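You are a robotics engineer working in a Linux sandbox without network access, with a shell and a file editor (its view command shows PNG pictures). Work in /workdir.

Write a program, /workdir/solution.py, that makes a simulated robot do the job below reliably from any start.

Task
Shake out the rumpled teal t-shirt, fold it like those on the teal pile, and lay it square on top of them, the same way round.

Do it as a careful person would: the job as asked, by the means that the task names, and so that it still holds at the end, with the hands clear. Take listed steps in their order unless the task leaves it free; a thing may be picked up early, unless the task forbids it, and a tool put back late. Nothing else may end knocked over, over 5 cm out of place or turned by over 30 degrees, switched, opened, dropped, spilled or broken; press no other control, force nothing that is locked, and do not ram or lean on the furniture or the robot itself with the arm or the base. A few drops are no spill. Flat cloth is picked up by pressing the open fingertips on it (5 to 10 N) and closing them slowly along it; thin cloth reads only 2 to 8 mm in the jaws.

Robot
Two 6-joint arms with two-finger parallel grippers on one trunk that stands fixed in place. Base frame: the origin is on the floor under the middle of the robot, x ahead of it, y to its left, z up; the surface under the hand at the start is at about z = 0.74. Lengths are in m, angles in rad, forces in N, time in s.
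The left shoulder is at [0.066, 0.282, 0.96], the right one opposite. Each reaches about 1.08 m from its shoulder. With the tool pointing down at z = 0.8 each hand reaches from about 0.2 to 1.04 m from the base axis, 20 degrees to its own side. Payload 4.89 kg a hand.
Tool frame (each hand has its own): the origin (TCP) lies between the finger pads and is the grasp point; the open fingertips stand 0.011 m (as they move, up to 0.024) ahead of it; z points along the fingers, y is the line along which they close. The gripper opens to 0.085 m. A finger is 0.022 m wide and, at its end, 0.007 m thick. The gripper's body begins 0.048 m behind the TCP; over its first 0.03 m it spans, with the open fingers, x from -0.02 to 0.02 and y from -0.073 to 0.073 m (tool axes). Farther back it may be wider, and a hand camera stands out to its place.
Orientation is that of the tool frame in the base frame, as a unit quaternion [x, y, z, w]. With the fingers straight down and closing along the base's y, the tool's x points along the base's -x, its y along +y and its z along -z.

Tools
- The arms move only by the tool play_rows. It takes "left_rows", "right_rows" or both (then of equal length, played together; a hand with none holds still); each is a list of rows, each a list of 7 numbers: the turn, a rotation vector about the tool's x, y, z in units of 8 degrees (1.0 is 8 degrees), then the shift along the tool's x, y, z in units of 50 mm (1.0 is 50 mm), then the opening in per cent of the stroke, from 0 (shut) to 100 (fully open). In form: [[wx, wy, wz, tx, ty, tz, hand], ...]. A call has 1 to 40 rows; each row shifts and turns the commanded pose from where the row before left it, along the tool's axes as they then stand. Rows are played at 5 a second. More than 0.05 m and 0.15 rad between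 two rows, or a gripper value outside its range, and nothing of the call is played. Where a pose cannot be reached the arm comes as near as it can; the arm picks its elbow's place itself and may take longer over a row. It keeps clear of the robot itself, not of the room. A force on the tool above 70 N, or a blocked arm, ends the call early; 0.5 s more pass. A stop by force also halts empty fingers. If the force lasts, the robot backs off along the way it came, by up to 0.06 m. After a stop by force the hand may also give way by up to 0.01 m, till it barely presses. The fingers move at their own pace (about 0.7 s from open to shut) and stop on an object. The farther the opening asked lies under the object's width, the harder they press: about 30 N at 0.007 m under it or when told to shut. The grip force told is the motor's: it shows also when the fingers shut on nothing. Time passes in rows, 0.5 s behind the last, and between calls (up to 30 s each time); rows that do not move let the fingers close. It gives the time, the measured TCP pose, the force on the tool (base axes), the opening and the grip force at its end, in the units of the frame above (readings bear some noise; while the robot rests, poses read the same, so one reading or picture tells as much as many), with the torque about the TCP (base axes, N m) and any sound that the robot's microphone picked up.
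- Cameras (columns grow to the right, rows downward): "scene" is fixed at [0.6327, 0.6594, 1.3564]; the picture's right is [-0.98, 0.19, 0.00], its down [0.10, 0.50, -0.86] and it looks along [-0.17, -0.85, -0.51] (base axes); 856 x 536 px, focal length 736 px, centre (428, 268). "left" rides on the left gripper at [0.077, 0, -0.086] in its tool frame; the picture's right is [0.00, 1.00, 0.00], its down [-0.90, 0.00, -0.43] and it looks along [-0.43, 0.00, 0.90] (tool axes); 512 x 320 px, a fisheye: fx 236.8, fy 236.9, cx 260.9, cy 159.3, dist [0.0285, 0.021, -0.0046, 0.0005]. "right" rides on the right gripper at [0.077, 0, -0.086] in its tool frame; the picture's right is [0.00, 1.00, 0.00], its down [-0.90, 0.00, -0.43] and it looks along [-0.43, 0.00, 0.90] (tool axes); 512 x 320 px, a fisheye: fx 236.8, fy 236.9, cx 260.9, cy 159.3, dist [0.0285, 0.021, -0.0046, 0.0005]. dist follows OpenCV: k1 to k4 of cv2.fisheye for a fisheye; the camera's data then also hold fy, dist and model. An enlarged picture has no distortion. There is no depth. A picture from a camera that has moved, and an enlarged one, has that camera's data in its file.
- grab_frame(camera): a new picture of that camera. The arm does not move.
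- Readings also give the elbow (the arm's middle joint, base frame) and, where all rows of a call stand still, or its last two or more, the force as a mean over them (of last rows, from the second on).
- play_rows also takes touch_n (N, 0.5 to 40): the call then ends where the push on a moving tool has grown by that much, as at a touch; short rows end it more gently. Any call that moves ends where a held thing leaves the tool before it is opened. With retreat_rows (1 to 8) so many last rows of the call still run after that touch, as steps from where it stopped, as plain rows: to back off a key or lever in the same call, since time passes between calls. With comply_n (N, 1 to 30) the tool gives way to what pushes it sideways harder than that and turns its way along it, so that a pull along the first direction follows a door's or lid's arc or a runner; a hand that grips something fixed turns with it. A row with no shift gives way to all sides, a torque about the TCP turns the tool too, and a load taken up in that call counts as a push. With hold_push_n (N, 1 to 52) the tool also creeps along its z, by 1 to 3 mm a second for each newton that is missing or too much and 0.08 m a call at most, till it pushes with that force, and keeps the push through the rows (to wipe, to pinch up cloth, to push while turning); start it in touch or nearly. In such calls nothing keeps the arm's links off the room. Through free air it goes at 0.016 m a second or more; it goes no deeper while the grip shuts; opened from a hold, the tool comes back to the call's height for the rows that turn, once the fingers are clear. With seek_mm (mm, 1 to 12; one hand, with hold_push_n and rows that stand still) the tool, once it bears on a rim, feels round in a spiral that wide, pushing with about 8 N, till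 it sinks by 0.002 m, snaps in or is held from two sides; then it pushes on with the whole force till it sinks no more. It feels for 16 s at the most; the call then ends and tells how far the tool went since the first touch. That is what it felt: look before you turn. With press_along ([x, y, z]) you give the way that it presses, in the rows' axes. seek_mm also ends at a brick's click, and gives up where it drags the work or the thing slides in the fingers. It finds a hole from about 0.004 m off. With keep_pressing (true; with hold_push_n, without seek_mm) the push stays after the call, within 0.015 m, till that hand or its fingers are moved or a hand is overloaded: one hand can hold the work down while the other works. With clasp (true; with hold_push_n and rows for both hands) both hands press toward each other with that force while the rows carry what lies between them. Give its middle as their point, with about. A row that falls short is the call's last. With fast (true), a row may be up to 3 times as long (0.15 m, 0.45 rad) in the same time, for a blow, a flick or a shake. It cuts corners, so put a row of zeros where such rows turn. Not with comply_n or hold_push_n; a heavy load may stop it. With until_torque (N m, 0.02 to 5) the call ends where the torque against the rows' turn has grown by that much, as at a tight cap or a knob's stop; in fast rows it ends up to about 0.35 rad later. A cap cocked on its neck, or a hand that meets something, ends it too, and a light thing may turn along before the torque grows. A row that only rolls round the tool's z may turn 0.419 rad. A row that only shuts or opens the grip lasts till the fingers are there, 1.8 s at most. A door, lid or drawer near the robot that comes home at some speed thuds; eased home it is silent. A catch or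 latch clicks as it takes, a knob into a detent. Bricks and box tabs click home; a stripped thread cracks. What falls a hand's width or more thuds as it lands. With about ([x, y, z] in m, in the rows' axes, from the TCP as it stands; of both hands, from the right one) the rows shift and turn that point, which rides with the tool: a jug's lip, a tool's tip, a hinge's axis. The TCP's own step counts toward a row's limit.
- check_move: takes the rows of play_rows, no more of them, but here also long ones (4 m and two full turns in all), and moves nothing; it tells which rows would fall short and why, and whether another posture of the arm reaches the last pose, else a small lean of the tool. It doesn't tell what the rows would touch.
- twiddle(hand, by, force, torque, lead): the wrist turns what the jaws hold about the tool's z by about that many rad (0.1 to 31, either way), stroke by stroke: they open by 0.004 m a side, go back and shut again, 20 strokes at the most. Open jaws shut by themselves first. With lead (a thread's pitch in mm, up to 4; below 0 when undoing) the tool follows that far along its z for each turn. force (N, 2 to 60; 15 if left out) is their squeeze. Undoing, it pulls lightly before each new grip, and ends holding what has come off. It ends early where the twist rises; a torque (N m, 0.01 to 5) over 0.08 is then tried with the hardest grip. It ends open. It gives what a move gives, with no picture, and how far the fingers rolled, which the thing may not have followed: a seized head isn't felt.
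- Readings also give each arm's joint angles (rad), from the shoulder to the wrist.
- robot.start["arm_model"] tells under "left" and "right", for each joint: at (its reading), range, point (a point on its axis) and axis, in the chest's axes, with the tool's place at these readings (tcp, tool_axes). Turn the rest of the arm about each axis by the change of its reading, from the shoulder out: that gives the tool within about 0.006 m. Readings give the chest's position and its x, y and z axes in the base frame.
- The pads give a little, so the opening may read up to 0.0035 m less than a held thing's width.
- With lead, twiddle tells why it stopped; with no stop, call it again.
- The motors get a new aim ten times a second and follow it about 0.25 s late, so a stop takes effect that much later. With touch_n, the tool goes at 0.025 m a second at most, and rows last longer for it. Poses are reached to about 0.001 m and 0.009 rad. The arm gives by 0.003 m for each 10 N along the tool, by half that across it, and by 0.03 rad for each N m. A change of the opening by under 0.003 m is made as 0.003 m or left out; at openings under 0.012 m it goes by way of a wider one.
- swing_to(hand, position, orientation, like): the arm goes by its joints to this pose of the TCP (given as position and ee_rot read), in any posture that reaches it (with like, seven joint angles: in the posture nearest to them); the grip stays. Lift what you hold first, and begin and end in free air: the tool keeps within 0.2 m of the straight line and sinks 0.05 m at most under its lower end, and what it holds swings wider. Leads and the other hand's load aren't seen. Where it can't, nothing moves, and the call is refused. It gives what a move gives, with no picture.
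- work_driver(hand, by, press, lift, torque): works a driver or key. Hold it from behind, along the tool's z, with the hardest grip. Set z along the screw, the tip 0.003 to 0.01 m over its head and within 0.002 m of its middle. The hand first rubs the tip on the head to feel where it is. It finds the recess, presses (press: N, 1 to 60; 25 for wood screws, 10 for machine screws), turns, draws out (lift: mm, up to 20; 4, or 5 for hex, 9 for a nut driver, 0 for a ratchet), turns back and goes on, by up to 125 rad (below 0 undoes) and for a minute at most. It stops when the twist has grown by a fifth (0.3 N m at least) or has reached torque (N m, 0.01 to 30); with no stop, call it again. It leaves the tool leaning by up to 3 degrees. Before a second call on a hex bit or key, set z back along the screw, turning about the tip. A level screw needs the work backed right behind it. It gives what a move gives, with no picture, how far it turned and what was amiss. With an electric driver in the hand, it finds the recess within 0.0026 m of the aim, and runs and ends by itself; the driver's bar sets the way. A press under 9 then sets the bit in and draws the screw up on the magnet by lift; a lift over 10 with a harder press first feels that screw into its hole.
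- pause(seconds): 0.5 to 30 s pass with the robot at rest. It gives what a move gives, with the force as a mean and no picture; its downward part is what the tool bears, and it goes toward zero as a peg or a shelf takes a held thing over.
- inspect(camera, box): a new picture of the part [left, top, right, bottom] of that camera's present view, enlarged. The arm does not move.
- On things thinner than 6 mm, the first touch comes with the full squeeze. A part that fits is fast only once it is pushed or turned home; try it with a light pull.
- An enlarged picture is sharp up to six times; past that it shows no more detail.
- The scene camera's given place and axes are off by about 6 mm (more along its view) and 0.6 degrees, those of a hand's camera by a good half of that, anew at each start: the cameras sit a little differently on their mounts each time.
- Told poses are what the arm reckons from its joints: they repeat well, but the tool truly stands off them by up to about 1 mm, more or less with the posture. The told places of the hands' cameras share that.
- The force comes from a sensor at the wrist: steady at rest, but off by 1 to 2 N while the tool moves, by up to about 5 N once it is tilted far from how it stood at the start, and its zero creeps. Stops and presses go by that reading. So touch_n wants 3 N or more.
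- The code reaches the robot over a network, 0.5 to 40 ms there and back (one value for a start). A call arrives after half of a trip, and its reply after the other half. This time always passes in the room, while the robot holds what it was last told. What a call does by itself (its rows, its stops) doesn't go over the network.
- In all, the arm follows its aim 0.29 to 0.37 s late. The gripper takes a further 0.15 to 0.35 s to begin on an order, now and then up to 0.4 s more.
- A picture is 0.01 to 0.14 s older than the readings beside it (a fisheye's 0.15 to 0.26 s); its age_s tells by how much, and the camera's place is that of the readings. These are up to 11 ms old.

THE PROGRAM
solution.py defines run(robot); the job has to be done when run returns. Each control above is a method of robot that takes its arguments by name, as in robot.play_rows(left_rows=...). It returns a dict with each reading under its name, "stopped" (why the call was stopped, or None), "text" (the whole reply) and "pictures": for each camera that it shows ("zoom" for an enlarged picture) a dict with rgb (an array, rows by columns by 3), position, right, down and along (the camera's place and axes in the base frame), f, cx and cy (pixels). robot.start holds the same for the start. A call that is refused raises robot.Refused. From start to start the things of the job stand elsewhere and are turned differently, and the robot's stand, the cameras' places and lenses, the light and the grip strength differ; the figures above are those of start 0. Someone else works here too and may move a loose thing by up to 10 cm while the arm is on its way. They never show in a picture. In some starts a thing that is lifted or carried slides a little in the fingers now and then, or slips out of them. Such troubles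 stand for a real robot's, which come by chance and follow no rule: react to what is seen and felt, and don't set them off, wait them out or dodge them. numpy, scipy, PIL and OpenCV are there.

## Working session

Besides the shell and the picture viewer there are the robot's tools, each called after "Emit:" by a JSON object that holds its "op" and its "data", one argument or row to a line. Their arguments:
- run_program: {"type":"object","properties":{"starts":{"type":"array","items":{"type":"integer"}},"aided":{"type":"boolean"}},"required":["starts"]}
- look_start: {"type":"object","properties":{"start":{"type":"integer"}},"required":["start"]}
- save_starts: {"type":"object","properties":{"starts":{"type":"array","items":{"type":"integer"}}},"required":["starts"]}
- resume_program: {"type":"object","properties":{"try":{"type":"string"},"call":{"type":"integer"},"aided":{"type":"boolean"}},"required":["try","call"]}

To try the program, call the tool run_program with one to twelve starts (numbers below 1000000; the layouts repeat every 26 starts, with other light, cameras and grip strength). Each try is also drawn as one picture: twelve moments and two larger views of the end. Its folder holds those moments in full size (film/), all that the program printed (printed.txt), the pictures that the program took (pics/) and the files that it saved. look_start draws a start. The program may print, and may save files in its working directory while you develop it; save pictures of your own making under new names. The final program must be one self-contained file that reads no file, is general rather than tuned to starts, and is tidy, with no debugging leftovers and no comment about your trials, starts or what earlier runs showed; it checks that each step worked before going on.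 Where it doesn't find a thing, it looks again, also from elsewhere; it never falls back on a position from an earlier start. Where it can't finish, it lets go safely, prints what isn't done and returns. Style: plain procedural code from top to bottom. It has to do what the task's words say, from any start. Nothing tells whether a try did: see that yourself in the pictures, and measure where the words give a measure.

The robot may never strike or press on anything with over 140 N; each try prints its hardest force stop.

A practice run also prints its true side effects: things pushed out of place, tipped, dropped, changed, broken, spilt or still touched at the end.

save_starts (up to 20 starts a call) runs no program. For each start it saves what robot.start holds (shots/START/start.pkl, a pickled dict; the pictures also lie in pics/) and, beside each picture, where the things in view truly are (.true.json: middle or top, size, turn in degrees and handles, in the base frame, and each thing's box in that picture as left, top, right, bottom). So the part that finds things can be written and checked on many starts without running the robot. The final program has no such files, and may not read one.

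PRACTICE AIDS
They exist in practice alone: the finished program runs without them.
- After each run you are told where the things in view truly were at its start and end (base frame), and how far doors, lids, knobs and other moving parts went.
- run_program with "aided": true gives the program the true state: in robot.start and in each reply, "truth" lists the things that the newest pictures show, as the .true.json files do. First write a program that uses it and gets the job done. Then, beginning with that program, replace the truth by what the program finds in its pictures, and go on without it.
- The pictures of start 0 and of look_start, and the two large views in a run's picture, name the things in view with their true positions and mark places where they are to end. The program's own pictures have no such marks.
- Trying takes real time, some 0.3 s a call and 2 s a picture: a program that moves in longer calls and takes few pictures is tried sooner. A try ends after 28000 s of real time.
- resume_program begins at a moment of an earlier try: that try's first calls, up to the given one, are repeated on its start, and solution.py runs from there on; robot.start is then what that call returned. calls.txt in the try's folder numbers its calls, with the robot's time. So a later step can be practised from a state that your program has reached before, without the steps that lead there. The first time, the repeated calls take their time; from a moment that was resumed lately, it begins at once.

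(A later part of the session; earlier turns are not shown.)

Emit:
{"op": "run_program", "data": {
  "starts": [0,3,9,13,17,22],
  "aided": true
}}

```text
start 0: the program ran to its end; ended at 250 s after 137 calls; force stops 0; side effects: crew tee is still touched; picture: runs/020_start0/film.png
truly, at the start (base frame, m): teal t-shirt middle [0.628, -0.004, 0.785], its own corners (two of the hem, then the upper outer ends) [[0.626, -0.016, 0.795], [0.713, 0.008, 0.741], [0.65, -0.018, 0.741], [0.625, 0.122, 0.741]], the middle of its top edge [0.632, 0.034, 0.744], 13% lying open
truly, at the end (base frame, m): teal t-shirt middle [0.853, 0.062, 0.748], its own corners (two of the hem, then the upper outer ends) [[0.649, 0.239, 0.742], [0.942, 0.448, 0.762], [0.609, 0.088, 0.741], [0.82, -0.264, 0.747]], the middle of its top edge [0.807, -0.198, 0.742], 52% lying open; folded teal t-shirt middle [0.658, -0.479, 0.749], turned -91.0 degrees; folded teal t-shirt middle [0.641, -0.484, 0.769], turned -89.0 degrees

start 3: the program ran to its end; ended at 250 s after 140 calls; force stops 0; side effects: crew pile was pushed out of place; picture: runs/020_start3/film.png
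truly, at the start (base frame, m): teal t-shirt middle [0.716, 0.117, 0.785], its own corners (two of the hem, then the upper outer ends) [[0.717, 0.105, 0.795], [0.797, 0.148, 0.741], [0.741, 0.108, 0.741], [0.686, 0.239, 0.741]], the middle of its top edge [0.711, 0.156, 0.744], 13% lying open
truly, at the end (base frame, m): teal t-shirt middle [0.681, 0.154, 0.755], its own corners (two of the hem, then the upper outer ends) [[0.527, 0.298, 0.747], [0.818, 0.231, 0.745], [0.809, 0.255, 0.743], [0.58, 0.123, 0.753]], the middle of its top edge [0.7, 0.329, 0.742], 29% lying open; folded teal t-shirt middle [0.736, -0.28, 0.769], turned -87.0 degrees; folded teal t-shirt middle [0.751, -0.278, 0.749], turned -89.0 degrees; red plug middle [0.879, -0.858, 0.747], turned -90.0 degrees

start 9: the program ran to its end; ended at 252 s after 130 calls; force stops 0; side effects: crew tee is still touched; picture: runs/020_start9/film.png
truly, at the start (base frame, m): teal t-shirt middle [0.38, 0.178, 0.785], its own corners (two of the hem, then the upper outer ends) [[0.38, 0.166, 0.795], [0.463, 0.203, 0.741], [0.405, 0.167, 0.741], [0.358, 0.302, 0.741]], the middle of its top edge [0.378, 0.217, 0.744], 13% lying open
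truly, at the end (base frame, m): teal t-shirt middle [0.628, 0.184, 0.747], its own corners (two of the hem, then the upper outer ends) [[0.747, -0.215, 0.756], [0.513, 0.107, 0.741], [0.73, 0.573, 0.75], [0.327, 0.023, 0.746]], the middle of its top edge [0.451, 0.38, 0.742], 66% lying open; folded teal t-shirt middle [0.458, -0.379, 0.749], turned -91.0 degrees; folded teal t-shirt middle [0.441, -0.384, 0.769], turned -89.0 degrees; scrap tray middle [0.547, 0.97, 0.757], turned -90.0 degrees

start 13: the program ran to its end; ended at 251 s after 133 calls; force stops 0; side effects: crew tee is still touched; picture: runs/020_start13/film.png
truly, at the start (base frame, m): teal t-shirt middle [0.525, -0.085, 0.785], its own corners (two of the hem, then the upper outer ends) [[0.528, -0.097, 0.795], [0.602, -0.045, 0.741], [0.551, -0.091, 0.741], [0.482, 0.033, 0.741]], the middle of its top edge [0.517, -0.047, 0.744], 13% lying open; folded teal t-shirt middle [0.541, -0.584, 0.769], turned -89.0 degrees; folded teal t-shirt middle [0.558, -0.579, 0.749], turned -91.0 degrees
truly, at the end (base frame, m): teal t-shirt middle [0.51, 0.172, 1.119], its own corners (two of the hem, then the upper outer ends) [[0.508, 0.188, 1.579], [0.399, 0.154, 1.152], [0.59, 0.225, 0.801], [0.546, 0.135, 1.019]], the middle of its top edge [0.497, 0.226, 0.871], 8% lying open

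start 17: the program ran to its end; ended at 252 s after 133 calls; force stops 0; side effects: crew tee is still touched; picture: runs/020_start17/film.png
truly, at the start (base frame, m): teal t-shirt middle [0.723, -0.039, 0.785], its own corners (two of the hem, then the upper outer ends) [[0.723, -0.051, 0.795], [0.808, -0.021, 0.741], [0.747, -0.052, 0.741], [0.712, 0.086, 0.741]], the middle of its top edge [0.725, -0.001, 0.744], 13% lying open
truly, at the end (base frame, m): teal t-shirt middle [0.364, -0.057, 1.155], its own corners (two of the hem, then the upper outer ends) [[0.304, 0.249, 0.963], [0.351, 0.29, 1.271], [0.311, -0.24, 1.224], [0.408, -0.205, 0.854]], the middle of its top edge [0.429, -0.271, 1.229], 17% lying open

start 22: the program ran to its end; ended at 252 s after 131 calls; force stops 0; side effects: crew tee is still touched; picture: runs/020_start22/film.png
truly, at the start (base frame, m): teal t-shirt middle [0.704, -0.235, 0.785], its own corners (two of the hem, then the upper outer ends) [[0.702, -0.247, 0.795], [0.789, -0.222, 0.741], [0.727, -0.249, 0.741], [0.699, -0.11, 0.741]], the middle of its top edge [0.707, -0.197, 0.744], 13% lying open; folded teal t-shirt middle [0.691, -0.734, 0.769], turned -89.0 degrees; folded teal t-shirt middle [0.708, -0.729, 0.749], turned -91.0 degrees
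truly, at the end (base frame, m): teal t-shirt middle [0.339, -0.116, 1.144], its own corners (two of the hem, then the upper outer ends) [[0.306, 0.216, 0.94], [0.318, 0.222, 1.334], [0.308, -0.289, 1.192], [0.303, -0.269, 0.844]], the middle of its top edge [0.369, -0.398, 1.189], 15% lying open
```

```bash
cd /workdir; cat > tmp/lg.sh <<'EOF'
for d in runs/$1_start*; do echo "##### $d"; grep -E "^(==|!!|   print|   over|   tigh|   trail|   folded|   pile|      >|      STOP)" $d/log.txt | grep -v "force on the tool changed by as much" | sed 's/np.float64//g; s/array//g; s/print_area/P/; s/spread_by_//; s/ \[\]//' | sed -E 's/([0-9]\.[0-9]{3})[0-9]+/\1/g; s/trail \(.*\(([0-9.]+)\)\)/trail \1/' | cut -c1-190 | awk '/^(==|!!|      )/{printf "\n%s",$0; next}{printf " %s",$0}END{print ""}' | tr -s ' '; done
EOF
sh tmp/lg.sh 020; python3 tmp/sh.py 0.62 7 020:0 020:3 020:9 020:13 020:17 020:22
```

```text
##### runs/020_start0
 P 0.0
== corners 11 ['left'] trail 0.503
 > right hand out of reach, approached as far as the arm can: row 3 (row 3: joint 3 at its end (1 is at the shoulder); short by 0.059 m and 0.0 rad)
!! next_step a hand fell short of its place [('corners', 692), ('trail', 672), ('move', 241)]
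== corners 19 ['right']
 > right hand out of reach, approached as far as the arm can: row 1 (row 1: joint 3 at its end (1 is at the shoulder); short by 0.012 m and 0.0 rad)
!! next_step a hand fell short of its place [('corners', 692), ('trail', 675), ('move', 241)]
== corners 20 ['right']
 > right hand out of reach, approached as far as the arm can: row 1 (row 1: joint 3 at its end (1 is at the shoulder); short by 0.031 m and 0.0 rad)
!! next_step a hand fell short of its place [('corners', 692), ('trail', 675), ('move', 241)]
== corners 21 ['right']
 > right hand out of reach, approached as far as the arm can: row 1 (row 1: joint 3 at its end (1 is at the shoulder); short by 0.028 m and 0.0 rad)
!! next_step a hand fell short of its place [('corners', 692), ('trail', 675), ('move', 241)]
== corners 22 ['right']
 > right hand out of reach, approached as far as the arm can: row 1 (row 1: joint 3 at its end (1 is at the shoulder); short by 0.021 m and 0.0 rad)
!! next_step a hand fell short of its place [('corners', 692), ('trail', 675), ('move', 241)]
== corners 23 ['right']
 > right hand out of reach, approached as far as the arm can: row 1 (row 1: joint 3 at its end (1 is at the shoulder); short by 0.018 m and 0.0 rad)
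!! next_step a hand fell short of its place [('corners', 692), ('trail', 675), ('move', 241)]
== corners 24 ['right']
 > right hand out of reach, approached as far as the arm can: row 1 (row 1: joint 3 at its end (1 is at the shoulder); short by 0.011 m and 0.0 rad)
!! next_step a hand fell short of its place [('corners', 692), ('trail', 675), ('move', 241)]
== corners 25 ['right']
 > right hand out of reach, approached as far as the arm can: row 1 (row 1: joint 3 at its end (1 is at the shoulder); short by 0.008 m and 0.0 rad)
!! next_step a hand fell short of its place [('corners', 692), ('trail', 675), ('move', 241)]
== corners 26 ['right'] trail 0.737 tighten 0.714 P 0.000
== corners 44 ['right'] trail 0.784 tighten 0.743 P 0.0
== corners 62 ['left'] trail 0.747 tighten 0.740 P 0.004
== shoulders 78 tighten 0.605 P 0.009
== turn_over 98 [0.147] P 0.0
== fold_near_side 110 P 0.0 overhang 0.050
== corners 121 ['right'] trail 0.580 trail 0.711 tighten 0.696
##### runs/020_start13
 P 0.0
== corners 11 ['left'] trail 0.606 trail 0.781 tighten 0.723 P 0.0
== corners 35 ['left'] trail 0.689 tighten 0.711 P 0.010
== shoulders 51
!! next_step a pinch caught no cloth [('shoulders', 730), ('pinch', 579)] P 0.010
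== shoulders 59 tighten 0.602 P 0.004
== turn_over 79 [0.147] P 0.0
== fold_near_side 91 P 0.0 overhang 0.044
== fold_collar_over 100 P 0.009 folded_frame (([0.644, 0.181, 4.674]), (0.333), (0.331))
== corners 114 ['left'] trail 0.749 tighten 0.698 P 0.000
== corners 132 ['right']
##### runs/020_start17
 P 0.0
== corners 11 ['left'] trail 0.434
 > right hand out of reach, approached as far as the arm can: row 2 (row 2: joint 3 at its end (1 is at the shoulder); short by 0.013 m and 0.0 rad)
!! next_step a hand fell short of its place [('corners', 692), ('trail', 672), ('move', 241)]
== corners 19 ['right']
 > right hand out of reach, approached as far as the arm can: row 1 (row 1: joint 3 at its end (1 is at the shoulder); short by 0.02 m and 0.0 rad)
!! next_step a hand fell short of its place [('corners', 692), ('trail', 675), ('move', 241)]
== corners 20 ['right']
 > right hand out of reach, approached as far as the arm can: row 1 (row 1: joint 3 at its end (1 is at the shoulder); short by 0.031 m and 0.0 rad)
!! next_step a hand fell short of its place [('corners', 692), ('trail', 675), ('move', 241)]
== corners 21 ['right']
 > right hand out of reach, approached as far as the arm can: row 1 (row 1: joint 3 at its end (1 is at the shoulder); short by 0.065 m and 0.0 rad)
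!! next_step a hand fell short of its place [('corners', 692), ('trail', 675), ('move', 241)]
== corners 22 ['right']
 > right hand out of reach, approached as far as the arm can: row 1 (row 1: joint 3 at its end (1 is at the shoulder); short by 0.058 m and 0.0 rad)
!! next_step a hand fell short of its place [('corners', 692), ('trail', 675), ('move', 241)]
== corners 23 ['right']
 > right hand out of reach, approached as far as the arm can: row 1 (row 1: joint 3 at its end (1 is at the shoulder); short by 0.049 m and 0.0 rad)
!! next_step a hand fell short of its place [('corners', 692), ('trail', 675), ('move', 241)]
== corners 24 ['right']
 > right hand out of reach, approached as far as the arm can: row 1 (row 1: joint 3 at its end (1 is at the shoulder); short by 0.043 m and 0.0 rad)
!! next_step a hand fell short of its place [('corners', 692), ('trail', 675), ('move', 241)]
== corners 25 ['right']
 > right hand out of reach, approached as far as the arm can: row 1 (row 1: joint 3 at its end (1 is at the shoulder); short by 0.035 m and 0.0 rad)
!! next_step a hand fell short of its place [('corners', 692), ('trail', 675), ('move', 241)]
== corners 26 ['right']
 > right hand out of reach, approached as far as the arm can: row 1 (row 1: joint 3 at its end (1 is at the shoulder); short by 0.029 m and 0.0 rad)
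!! next_step a hand fell short of its place [('corners', 692), ('trail', 675), ('move', 241)]
== corners 27 ['right']
 > right hand out of reach, approached as far as the arm can: row 1 (row 1: joint 3 at its end (1 is at the shoulder); short by 0.022 m and 0.0 rad)
!! next_step a hand fell short of its place [('corners', 692), ('trail', 675), ('move', 241)]
== corners 28 ['right']
 > right hand out of reach, approached as far as the arm can: row 1 (row 1: joint 3 at its end (1 is at the shoulder); short by 0.017 m and 0.0 rad)
!! next_step a hand fell short of its place [('corners', 692), ('trail', 675), ('move', 241)]
== corners 29 ['right']
 > right hand out of reach, approached as far as the arm can: row 1 (row 1: joint 3 at its end (1 is at the shoulder); short by 0.01 m and 0.0 rad)
!! next_step a hand fell short of its place [('corners', 692), ('trail', 675), ('move', 241)]
== corners 30 ['right']
 > right hand out of reach, approached as far as the arm can: row 1 (row 1: joint 3 at its end (1 is at the shoulder); short by 0.006 m and 0.0 rad)
!! next_step a hand fell short of its place [('corners', 692), ('trail', 675), ('move', 241)]
== corners 31 ['right'] trail 0.810 tighten 0.807 P 0.0
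== corners 49 ['right'] trail 0.758 tighten 0.692 P 0.0
== corners 67 ['left'] trail 0.756 tighten 0.720 P 0.0
== corners 85 ['left'] trail 0.468
!! next_step a place is out of reach [('corners', 694), ('pinch', 560), ('pinch_poses', 552)]
== corners 90 ['left'] trail 0.525
 > right hand out of reach, approached as far as the arm can: row 3 (row 3: joint 3 at its end (1 is at the shoulder); short by 0.086 m and 0.0 rad)
!! next_step a hand fell short of its place [('corners', 692), ('trail', 672), ('move', 241)]
== corners 98 ['right']
 > right hand out of reach, approached as far as the arm can: row 1 (row 1: joint 3 at its end (1 is at the shoulder); short by 0.011 m and 0.0 rad)
!! next_step a hand fell short of its place [('corners', 692), ('trail', 675), ('move', 241)]
== corners 99 ['right']
 > right hand out of reach, approached as far as the arm can: row 1 (row 1: joint 3 at its end (1 is at the shoulder); short by 0.02 m and 0.0 rad)
!! next_step a hand fell short of its place [('corners', 692), ('trail', 675), ('move', 241)]
== corners 100 ['right']
 > right hand out of reach, approached as far as the arm can: row 1 (row 1: joint 3 at its end (1 is at the shoulder); short by 0.042 m and 0.0 rad)
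!! next_step a hand fell short of its place [('corners', 692), ('trail', 675), ('move', 241)]
== corners 101 ['right']
 > right hand out of reach, approached as far as the arm can: row 1 (row 1: joint 3 at its end (1 is at the shoulder); short by 0.034 m and 0.0 rad)
!! next_step a hand fell short of its place [('corners', 692), ('trail', 675), ('move', 241)]
== corners 102 ['right']
 > right hand out of reach, approached as far as the arm can: row 1 (row 1: joint 3 at its end (1 is at the shoulder); short by 0.026 m and 0.0 rad)
!! next_step a hand fell short of its place [('corners', 692), ('trail', 675), ('move', 241)]
== corners 103 ['right']
 > right hand out of reach, approached as far as the arm can: row 1 (row 1: joint 3 at its end (1 is at the shoulder); short by 0.02 m and 0.0 rad)
!! next_step a hand fell short of its place [('corners', 692), ('trail', 675), ('move', 241)]
== corners 104 ['right']
 > right hand out of reach, approached as far as the arm can: row 1 (row 1: joint 3 at its end (1 is at the shoulder); short by 0.012 m and 0.0 rad)
!! next_step a hand fell short of its place [('corners', 692), ('trail', 675), ('move', 241)]
== corners 105 ['right']
 > right hand out of reach, approached as far as the arm can: row 1 (row 1: joint 3 at its end (1 is at the shoulder); short by 0.008 m and 0.0 rad)
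!! next_step a hand fell short of its place [('corners', 692), ('trail', 675), ('move', 241)]
== corners 106 ['right'] trail 0.728 tighten 0.723 P 0.0
== shoulders 122
##### runs/020_start22
 P 0.0
== corners 11 ['left'] trail 0.412
 > right hand out of reach, approached as far as the arm can: row 3 (row 3: joint 3 at its end (1 is at the shoulder); short by 0.107 m and 0.0 rad)
!! next_step a hand fell short of its place [('corners', 692), ('trail', 672), ('move', 241)]
== corners 19 ['right']
 > right hand out of reach, approached as far as the arm can: row 1 (row 1: joint 3 at its end (1 is at the shoulder); short by 0.018 m and 0.0 rad)
!! next_step a hand fell short of its place [('corners', 692), ('trail', 675), ('move', 241)]
== corners 20 ['right']
 > right hand out of reach, approached as far as the arm can: row 1 (row 1: joint 3 at its end (1 is at the shoulder); short by 0.025 m and 0.0 rad)
!! next_step a hand fell short of its place [('corners', 692), ('trail', 675), ('move', 241)]
== corners 21 ['right']
 > right hand out of reach, approached as far as the arm can: row 1 (row 1: joint 3 at its end (1 is at the shoulder); short by 0.054 m and 0.0 rad)
!! next_step a hand fell short of its place [('corners', 692), ('trail', 675), ('move', 241)]
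== corners 22 ['right']
 > right hand out of reach, approached as far as the arm can: row 1 (row 1: joint 3 at its end (1 is at the shoulder); short by 0.046 m and 0.0 rad)
!! next_step a hand fell short of its place [('corners', 692), ('trail', 675), ('move', 241)]
== corners 23 ['right']
 > right hand out of reach, approached as far as the arm can: row 1 (row 1: joint 3 at its end (1 is at the shoulder); short by 0.043 m and 0.0 rad)
!! next_step a hand fell short of its place [('corners', 692), ('trail', 675), ('move', 241)]
== corners 24 ['right']
 > right hand out of reach, approached as far as the arm can: row 1 (row 1: joint 3 at its end (1 is at the shoulder); short by 0.035 m and 0.0 rad)
!! next_step a hand fell short of its place [('corners', 692), ('trail', 675), ('move', 241)]
== corners 25 ['right']
 > right hand out of reach, approached as far as the arm can: row 1 (row 1: joint 3 at its end (1 is at the shoulder); short by 0.029 m and 0.0 rad)
!! next_step a hand fell short of its place [('corners', 692), ('trail', 675), ('move', 241)]
== corners 26 ['right']
 > right hand out of reach, approached as far as the arm can: row 1 (row 1: joint 3 at its end (1 is at the shoulder); short by 0.022 m and 0.0 rad)
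!! next_step a hand fell short of its place [('corners', 692), ('trail', 675), ('move', 241)]
== corners 27 ['right']
 > right hand out of reach, approached as far as the arm can: row 1 (row 1: joint 3 at its end (1 is at the shoulder); short by 0.018 m and 0.0 rad)
!! next_step a hand fell short of its place [('corners', 692), ('trail', 675), ('move', 241)]
== corners 28 ['right']
 > right hand out of reach, approached as far as the arm can: row 1 (row 1: joint 3 at its end (1 is at the shoulder); short by 0.011 m and 0.0 rad)
!! next_step a hand fell short of its place [('corners', 692), ('trail', 675), ('move', 241)]
== corners 29 ['right']
 > right hand out of reach, approached as far as the arm can: row 1 (row 1: joint 3 at its end (1 is at the shoulder); short by 0.008 m and 0.0 rad)
!! next_step a hand fell short of its place [('corners', 692), ('trail', 675), ('move', 241)]
== corners 30 ['right'] trail 0.735 tighten 0.699 P 0.002
== corners 48 ['right'] trail 0.775 tighten 0.729 P 0.003
== corners 66 ['left'] trail 0.793 tighten 0.766 P 0.009
== shoulders 82
 STOP stopped in row 4 (right hand): the held thing left the tool; the commanded pose is now the measured one
!! next_step stopped in row 4 (right hand): the held thing left the tool; the commanded pose is now the measured one [('shoulders', 734), ('hang', 607), ('move', 239)]
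== corners 85 ['left'] trail 0.746 tighten 0.737 P 0.004
== corners 103 ['left'] trail 0.664 tighten 0.658 P 0.0
== shoulders 119 tighten 0.590
##### runs/020_start3
 P 0.0
== corners 11 ['left'] trail 0.686 tighten 0.701 P 0.0
== corners 29 ['right'] trail 0.739 tighten 0.732 P 0.0
== corners 47 ['left'] trail 0.735 tighten 0.750 P 0.0
== shoulders 63 tighten 0.622 P 0.0
== turn_over 83 [0.175] P 0.006
== turn_over 95 [0.147] P 0.0
== fold_near_side 107 P 0.0 overhang 0.033
== fold_collar_over 116 P 0.009 folded_frame (([0.665, 0.169, 3.072]), (0.308), (0.331)) overhang 0.008 folded_frame (([0.667, 0.168, 3.062]), (0.309), (0.326))
== bring_pile 130 [(0.326)] pile [ 0.719 -0.265 1.652]
##### runs/020_start9
 P 0.0
== corners 11 ['left'] trail 0.742 tighten 0.704 P 0.0
== shoulders 27 tighten 0.612 P 0.0
== turn_over 47 [0.175] P 0.007
== turn_over 59 [0.147] P 0.0
== fold_near_side 71 P 0.0 overhang 0.030
== fold_collar_over 80 P 0.009 folded_frame (([0.585, 0.256, 3.149]), (0.316), (0.338))
== corners 94 ['right'] trail 0.529 trail 0.838 tighten 0.766 P 0.010
== corners 120 ['left'] trail 0.707 tighten 0.778
```

View /workdir/tmp/m1.png

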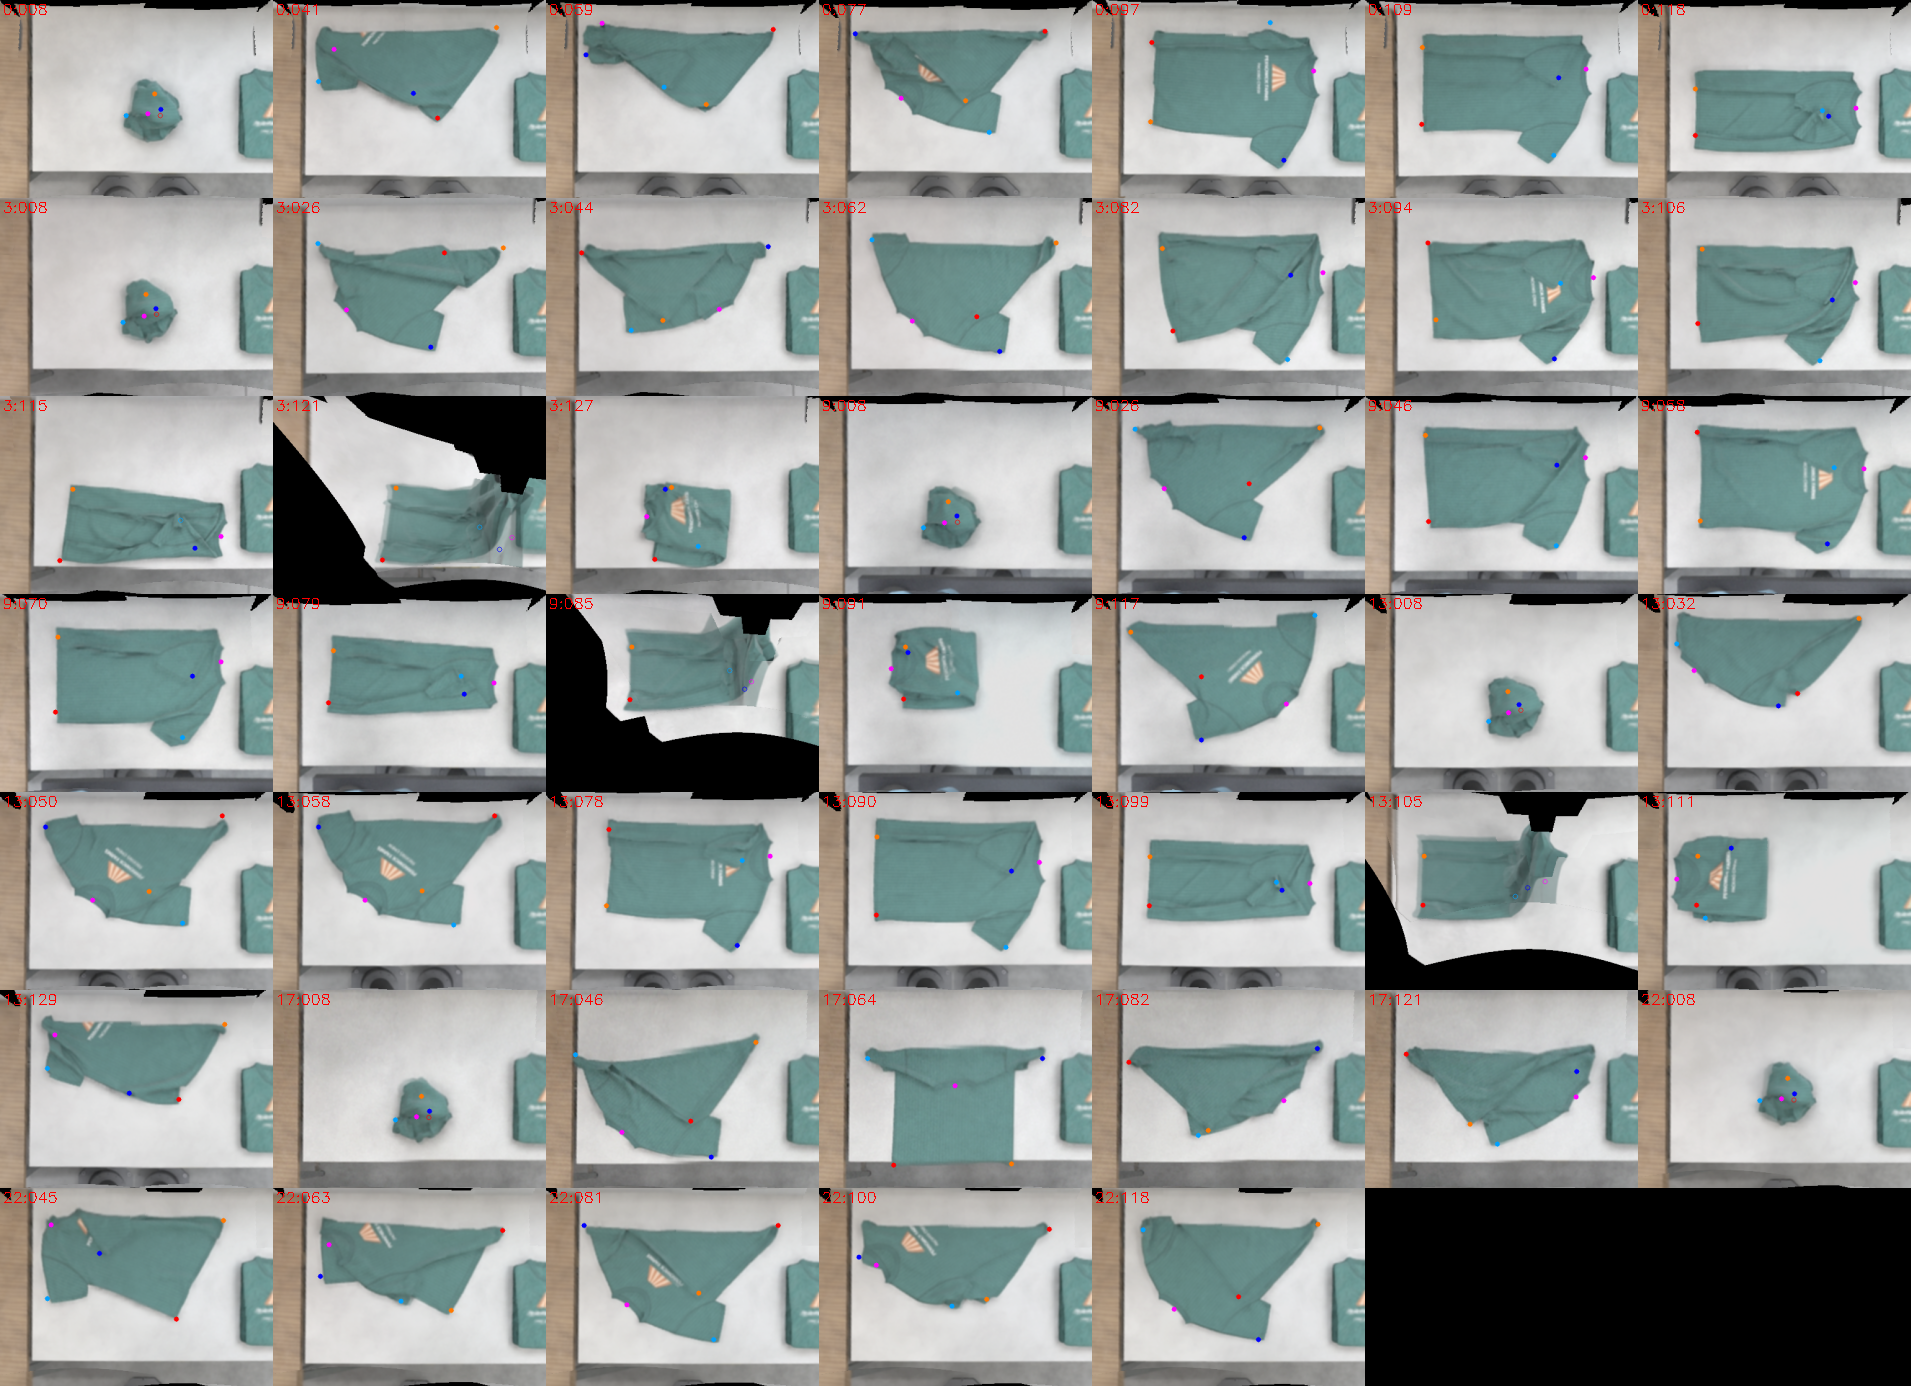

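```bash
cd /workdir; wc -l new/*.py; cat new/a_base.py
```

```text
  243 new/a_base.py
  282 new/b_see.py
  385 new/c_cloth.py
  145 new/d_pile.py
   68 new/dev.py
    8 new/x_close.py
 1131 total
"""Shake out a rumpled t-shirt, fold it like those on the pile and lay it square on top of them.

The shirt is hung by its corners, its shoulders and its sides until it lies flat. Its sides are
folded in and its collar half is folded over. Only one hand reaches the pile where it stands, so
the pile is slid up to the folded shirt, both hands draw the shirt onto it, and it is slid back.

A frame is (x, y, angle) on the table; its u runs across a shirt and its v from collar to hem.
"""
import cv2
import numpy as np
from scipy.ndimage import gaussian_filter1d
from scipy.spatial import cKDTree
from scipy.spatial.transform import Rotation

HANDS = ("left", "right")
SIDE = {"left": 1, "right": -1}
OTHER = {"left": "right", "right": "left"}
STROKE = 0.085
SHUT_TIP = 0.024

TOP = 0.74
PILE_TOP = TOP + 0.039
TABLE_DEPTH = 0.70

LENGTH = 0.675
HALF_BODY = 0.228
HALF_FOLDED = 0.137
FOLDED_LENGTH = 0.35
NECK = [(0.02, 0.02), (0.05, 0.012), (0.075, 0)]
OPEN_SIDE = [(0.212, 0.062), (0.365, 0.161), (0.282, 0.286), (HALF_BODY, 0.26), (HALF_BODY, LENGTH)]
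FOLDED_SIDE = [(HALF_FOLDED, 0.031), (HALF_FOLDED, LENGTH)]

CELL = 0.0025
MAP_ORIGIN = np.array([0.0, -1.1])
MAP_X, MAP_Y = np.meshgrid(np.arange(0.0, 1.3, CELL), np.arange(-1.1, 0.95, CELL), indexing="ij")

now = {}
table = {}


# ---------------------------------------------------------------- plane geometry

def unit(v):
    return np.asarray(v, float) / (np.linalg.norm(v) + 1e-12)


def at(xy, z):
    return np.array([xy[0], xy[1], z])


def angle_of(v):
    return np.degrees(np.arctan2(v[1], v[0]))


def wrapped(degrees):
    return (degrees + 180) % 360 - 180


def axes(frame):
    """The frame's u and v directions, as rows."""
    c, s = np.cos(frame[2]), np.sin(frame[2])
    return np.array([[c, s], [-s, c]])


def place(frame, uv):
    return np.asarray(uv, float) @ axes(frame) + frame[:2]


def local(frame, xy):
    return (np.asarray(xy, float) - frame[:2]) @ axes(frame).T


# ---------------------------------------------------------------- the arms

def pose(hand):
    reading = now["reading"]
    return np.array(reading[hand + "_position"]), Rotation.from_quat(reading[hand + "_ee_rot"])


def fingertips(hand):
    position, rotation = pose(hand)
    return position + rotation.apply([0, 0, SHUT_TIP])


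def finger_lead(width):
    """How far the fingertips stand ahead of the TCP at this opening."""
    return SHUT_TIP - 0.057 + np.sqrt(0.057 ** 2 - (width / 2 - 0.006) ** 2)


def holds(hand):
    return now["opening"][hand] == 0 and now["reading"][hand + "_width"] > 0.0006


def aim(azimuth=0, tilt=0, yaw=0):
    """The tool pointing down, turned by yaw about the vertical and then tilted toward the azimuth."""
    a = np.radians(azimuth)
    lean = Rotation.from_rotvec(np.radians(tilt) * np.array([np.sin(a), -np.cos(a), 0]))
    return lean * Rotation.from_euler("z", yaw, degrees=True) * Rotation.from_quat([0, 1, 0, 0])


def yaw_of(hand):
    rotation = pose(hand)[1]
    z = rotation.apply([0, 0, 1])
    upright = Rotation.from_rotvec(unit(np.cross(z, [0, 0, -1])) * np.arccos(np.clip(-z[2], -1, 1)))
    return wrapped(angle_of((upright * rotation).apply([0, 1, 0])) - 90)


def shoulder_of(hand):
    return np.array([0.06, 0.42 * SIDE[hand], 0.96])


def bearing(hand, xy):
    return angle_of(np.asarray(xy)[:2] - shoulder_of(hand)[:2])


def joints(hand, position, rotation):
    """The arm's joints from the TCP to the shoulder, and how squarely the wrist stands (0 to 1)."""
    shoulder, z = shoulder_of(hand), rotation.apply([0, 0, 1])
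    wrist = position - 0.242 * z
    out = wrist - shoulder
    swing = np.arctan2(out[1], out[0]) + SIDE[hand] * np.arcsin(min(1, 0.134 / np.hypot(out[0], out[1])))
    normal = np.array([-np.sin(swing), np.cos(swing), 0])
    link, offset = np.cross(z, normal), 0.134 * SIDE[hand] * normal
    inner = wrist - 0.1 * unit(link)
    line = inner + offset - shoulder
    span = np.linalg.norm(line)
    along = np.clip((span ** 2 + 0.425 ** 2 - 0.392 ** 2) / (2 * span), 0, 0.425)
    elbow = shoulder + (along * line + np.sqrt(0.425 ** 2 - along ** 2) * np.cross(line, normal)) / span
    chain = [position, wrist, inner, inner + offset, elbow, elbow - offset, shoulder - offset]
    return np.array(chain), np.linalg.norm(link)


def fits(hand, position, rotation, stretch=0.80):
    """Whether the arm reaches this pose with the hand clear of the table, the wall and the trunk."""
    chain, squareness = joints(hand, position, rotation)
    shoulder = shoulder_of(hand)
    body = position + rotation.apply([[0, 0, -0.06], [0, 0, -0.3], [0.04, 0, -0.086]])
    rim = position + rotation.apply([[0.11, 0.025, -0.065], [0.11, -0.025, -0.065], [0, 0.07, -0.05],
                                     [0, -0.07, -0.05], [-0.08, 0, -0.13]])
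    return (0.24 < np.linalg.norm(chain[3] - shoulder) < stretch and squareness > 0.35
            and np.linalg.norm(chain[1, :2] - shoulder[:2]) > 0.19
            and rotation.apply([1, 0, 0]) @ unit(chain[1] - chain[2]) < 0.87
            and body[:, 0].max() < table["far"] - 0.135
            and rim[:, 2].min() > TOP + 0.008 and rim[np.argmin(rim[:, 2]), 0] > 0.15)


def skeleton(hand, position, rotation):
    chain = joints(hand, position, rotation)[0]
    links = chain[:-1] + np.linspace(0, 1, 7)[:, None, None] * np.diff(chain, axis=0)
    return np.vstack([links.reshape(-1, 3), position + rotation.apply([0.065, 0, -0.086])])


def arm_gap(a, b):
    return float(np.sqrt(((a[:, None] - b) ** 2).sum(-1).min()))


def cheapest(tries, pose_for):
    """The first few of the (cost, aim's arguments) for which pose_for gives a position."""
    found = []
    for cost, angles in sorted(tries):
        rotation = aim(*angles)
        position = pose_for(rotation)
        if position is not None:
            found.append((cost, position, rotation))
        if len(found) == 24:
            break
    return found


def choose(options):
    """Of each hand's (cost, position, rotation), the cheapest that leave room between the arms."""
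    if not all(options.values()):
        raise RuntimeError("a place is out of reach")
    if len(options) == 1:
        return {hand: found[0][1:] for hand, found in options.items()}
    left, right = ([(cost, (p, r), skeleton(hand, p, r)) for cost, p, r in options[hand]] for hand in HANDS)
    a, b = min(((a, b) for a in left for b in right),
               key=lambda pair: pair[0][0] + pair[1][0] + 2000 * max(0, 0.17 - arm_gap(pair[0][2], pair[1][2])))
    if arm_gap(a[2], b[2]) < 0.13:
        raise RuntimeError("the arms are in each other's way")
    return {"left": a[1], "right": b[1]}


def carry_options(hand, tip, yaw, azimuth, tilt, spare=0):
    """Poses with the shut fingertips at this point and room to shift on by `spare`, by how far they
    point from the way asked."""
    def pose_for(rotation):
        position = tip - rotation.apply([0, 0, SHUT_TIP])
        return position if fits(hand, position, rotation) and fits(hand, position + spare, rotation, 0.815) else None

    wish = np.radians(tilt)
    tries = [(0, (azimuth, tilt, yaw)), (abs(tilt), (0, 0, yaw))]
    for swerve in range(-180, 180, 15):
        for lean in np.radians(range(10, 101, 10)):
            nearness = np.cos(lean) * np.cos(wish) + np.sin(lean) * np.sin(wish) * np.cos(np.radians(swerve))
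            tries.append((np.degrees(np.arccos(min(1, nearness))), (azimuth + swerve, np.degrees(lean), yaw)))
    return cheapest(tries, pose_for)


def carry(tips, yaws, azimuth, tilt, spare=0, **pace):
    """A leg that takes the shut fingertips to these points, tilted toward the azimuth where the arms allow."""
    poses = choose({hand: carry_options(hand, tip, yaws[hand], azimuth, tilt, spare) for hand, tip in tips.items()})
    return dict({hand: (*poses[hand], 0) for hand in tips}, **pace)


def shifted(shifts, opening=None, **pace):
    """A leg that shifts the hands from where they stand now."""
    return dict({hand: (pose(hand)[0] + shift, None, opening) for hand, shift in shifts.items()}, **pace)


def move(*legs, **options):
    """Play the legs. Each gives hands their (position, rotation, opening), with None for a part that
    stays, and may ask for a least number of "rows" or a longest "step"."""
    poses = {hand: pose(hand) for hand in HANDS if any(hand in leg for leg in legs)}
    rows = {hand: [] for hand in poses}
    pace = 2.9 if options.get("fast") else 0.97
    for leg in legs:
        count, changes = leg.get("rows", 1), {}
        for hand, (position, rotation) in poses.items():
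            goal, heading, opening = leg.get(hand, (None, None, None))
            shift = np.zeros(3) if goal is None else goal - position
            spin = np.zeros(3) if heading is None else (rotation.inv() * heading).as_rotvec()
            now["opening"][hand] = now["opening"][hand] if opening is None else opening
            count = max(count, np.linalg.norm(shift) / leg.get("step", 0.05 * pace), np.linalg.norm(spin) / (0.15 * pace))
            changes[hand] = shift, spin
        count = int(np.ceil(count))
        for hand, (shift, spin) in changes.items():
            position, rotation = poses[hand]
            for i in range(count):
                step = (rotation * Rotation.from_rotvec(spin * i / count)).inv().apply(shift / count)
                rows[hand].append([float(a) for a in (*np.degrees(spin / count) / 8, *step / 0.05, now["opening"][hand])])
            poses[hand] = position + shift, rotation * Rotation.from_rotvec(spin)
    for first in range(0, max(map(len, rows.values())), 40):
        part = {hand + "_rows": played[first:first + 40] for hand, played in rows.items()}
        now["reading"] = now["robot"].play_rows(**part, **options)
        if now["reading"]["stopped"] and "touch_n" in options:
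            return
        if now["reading"]["stopped"]:
            raise RuntimeError(now["reading"]["stopped"])
    if any(np.linalg.norm(pose(hand)[0] - goal) > 0.06 for hand, (goal, _) in poses.items()):
        raise RuntimeError("a hand fell short of its place")
```

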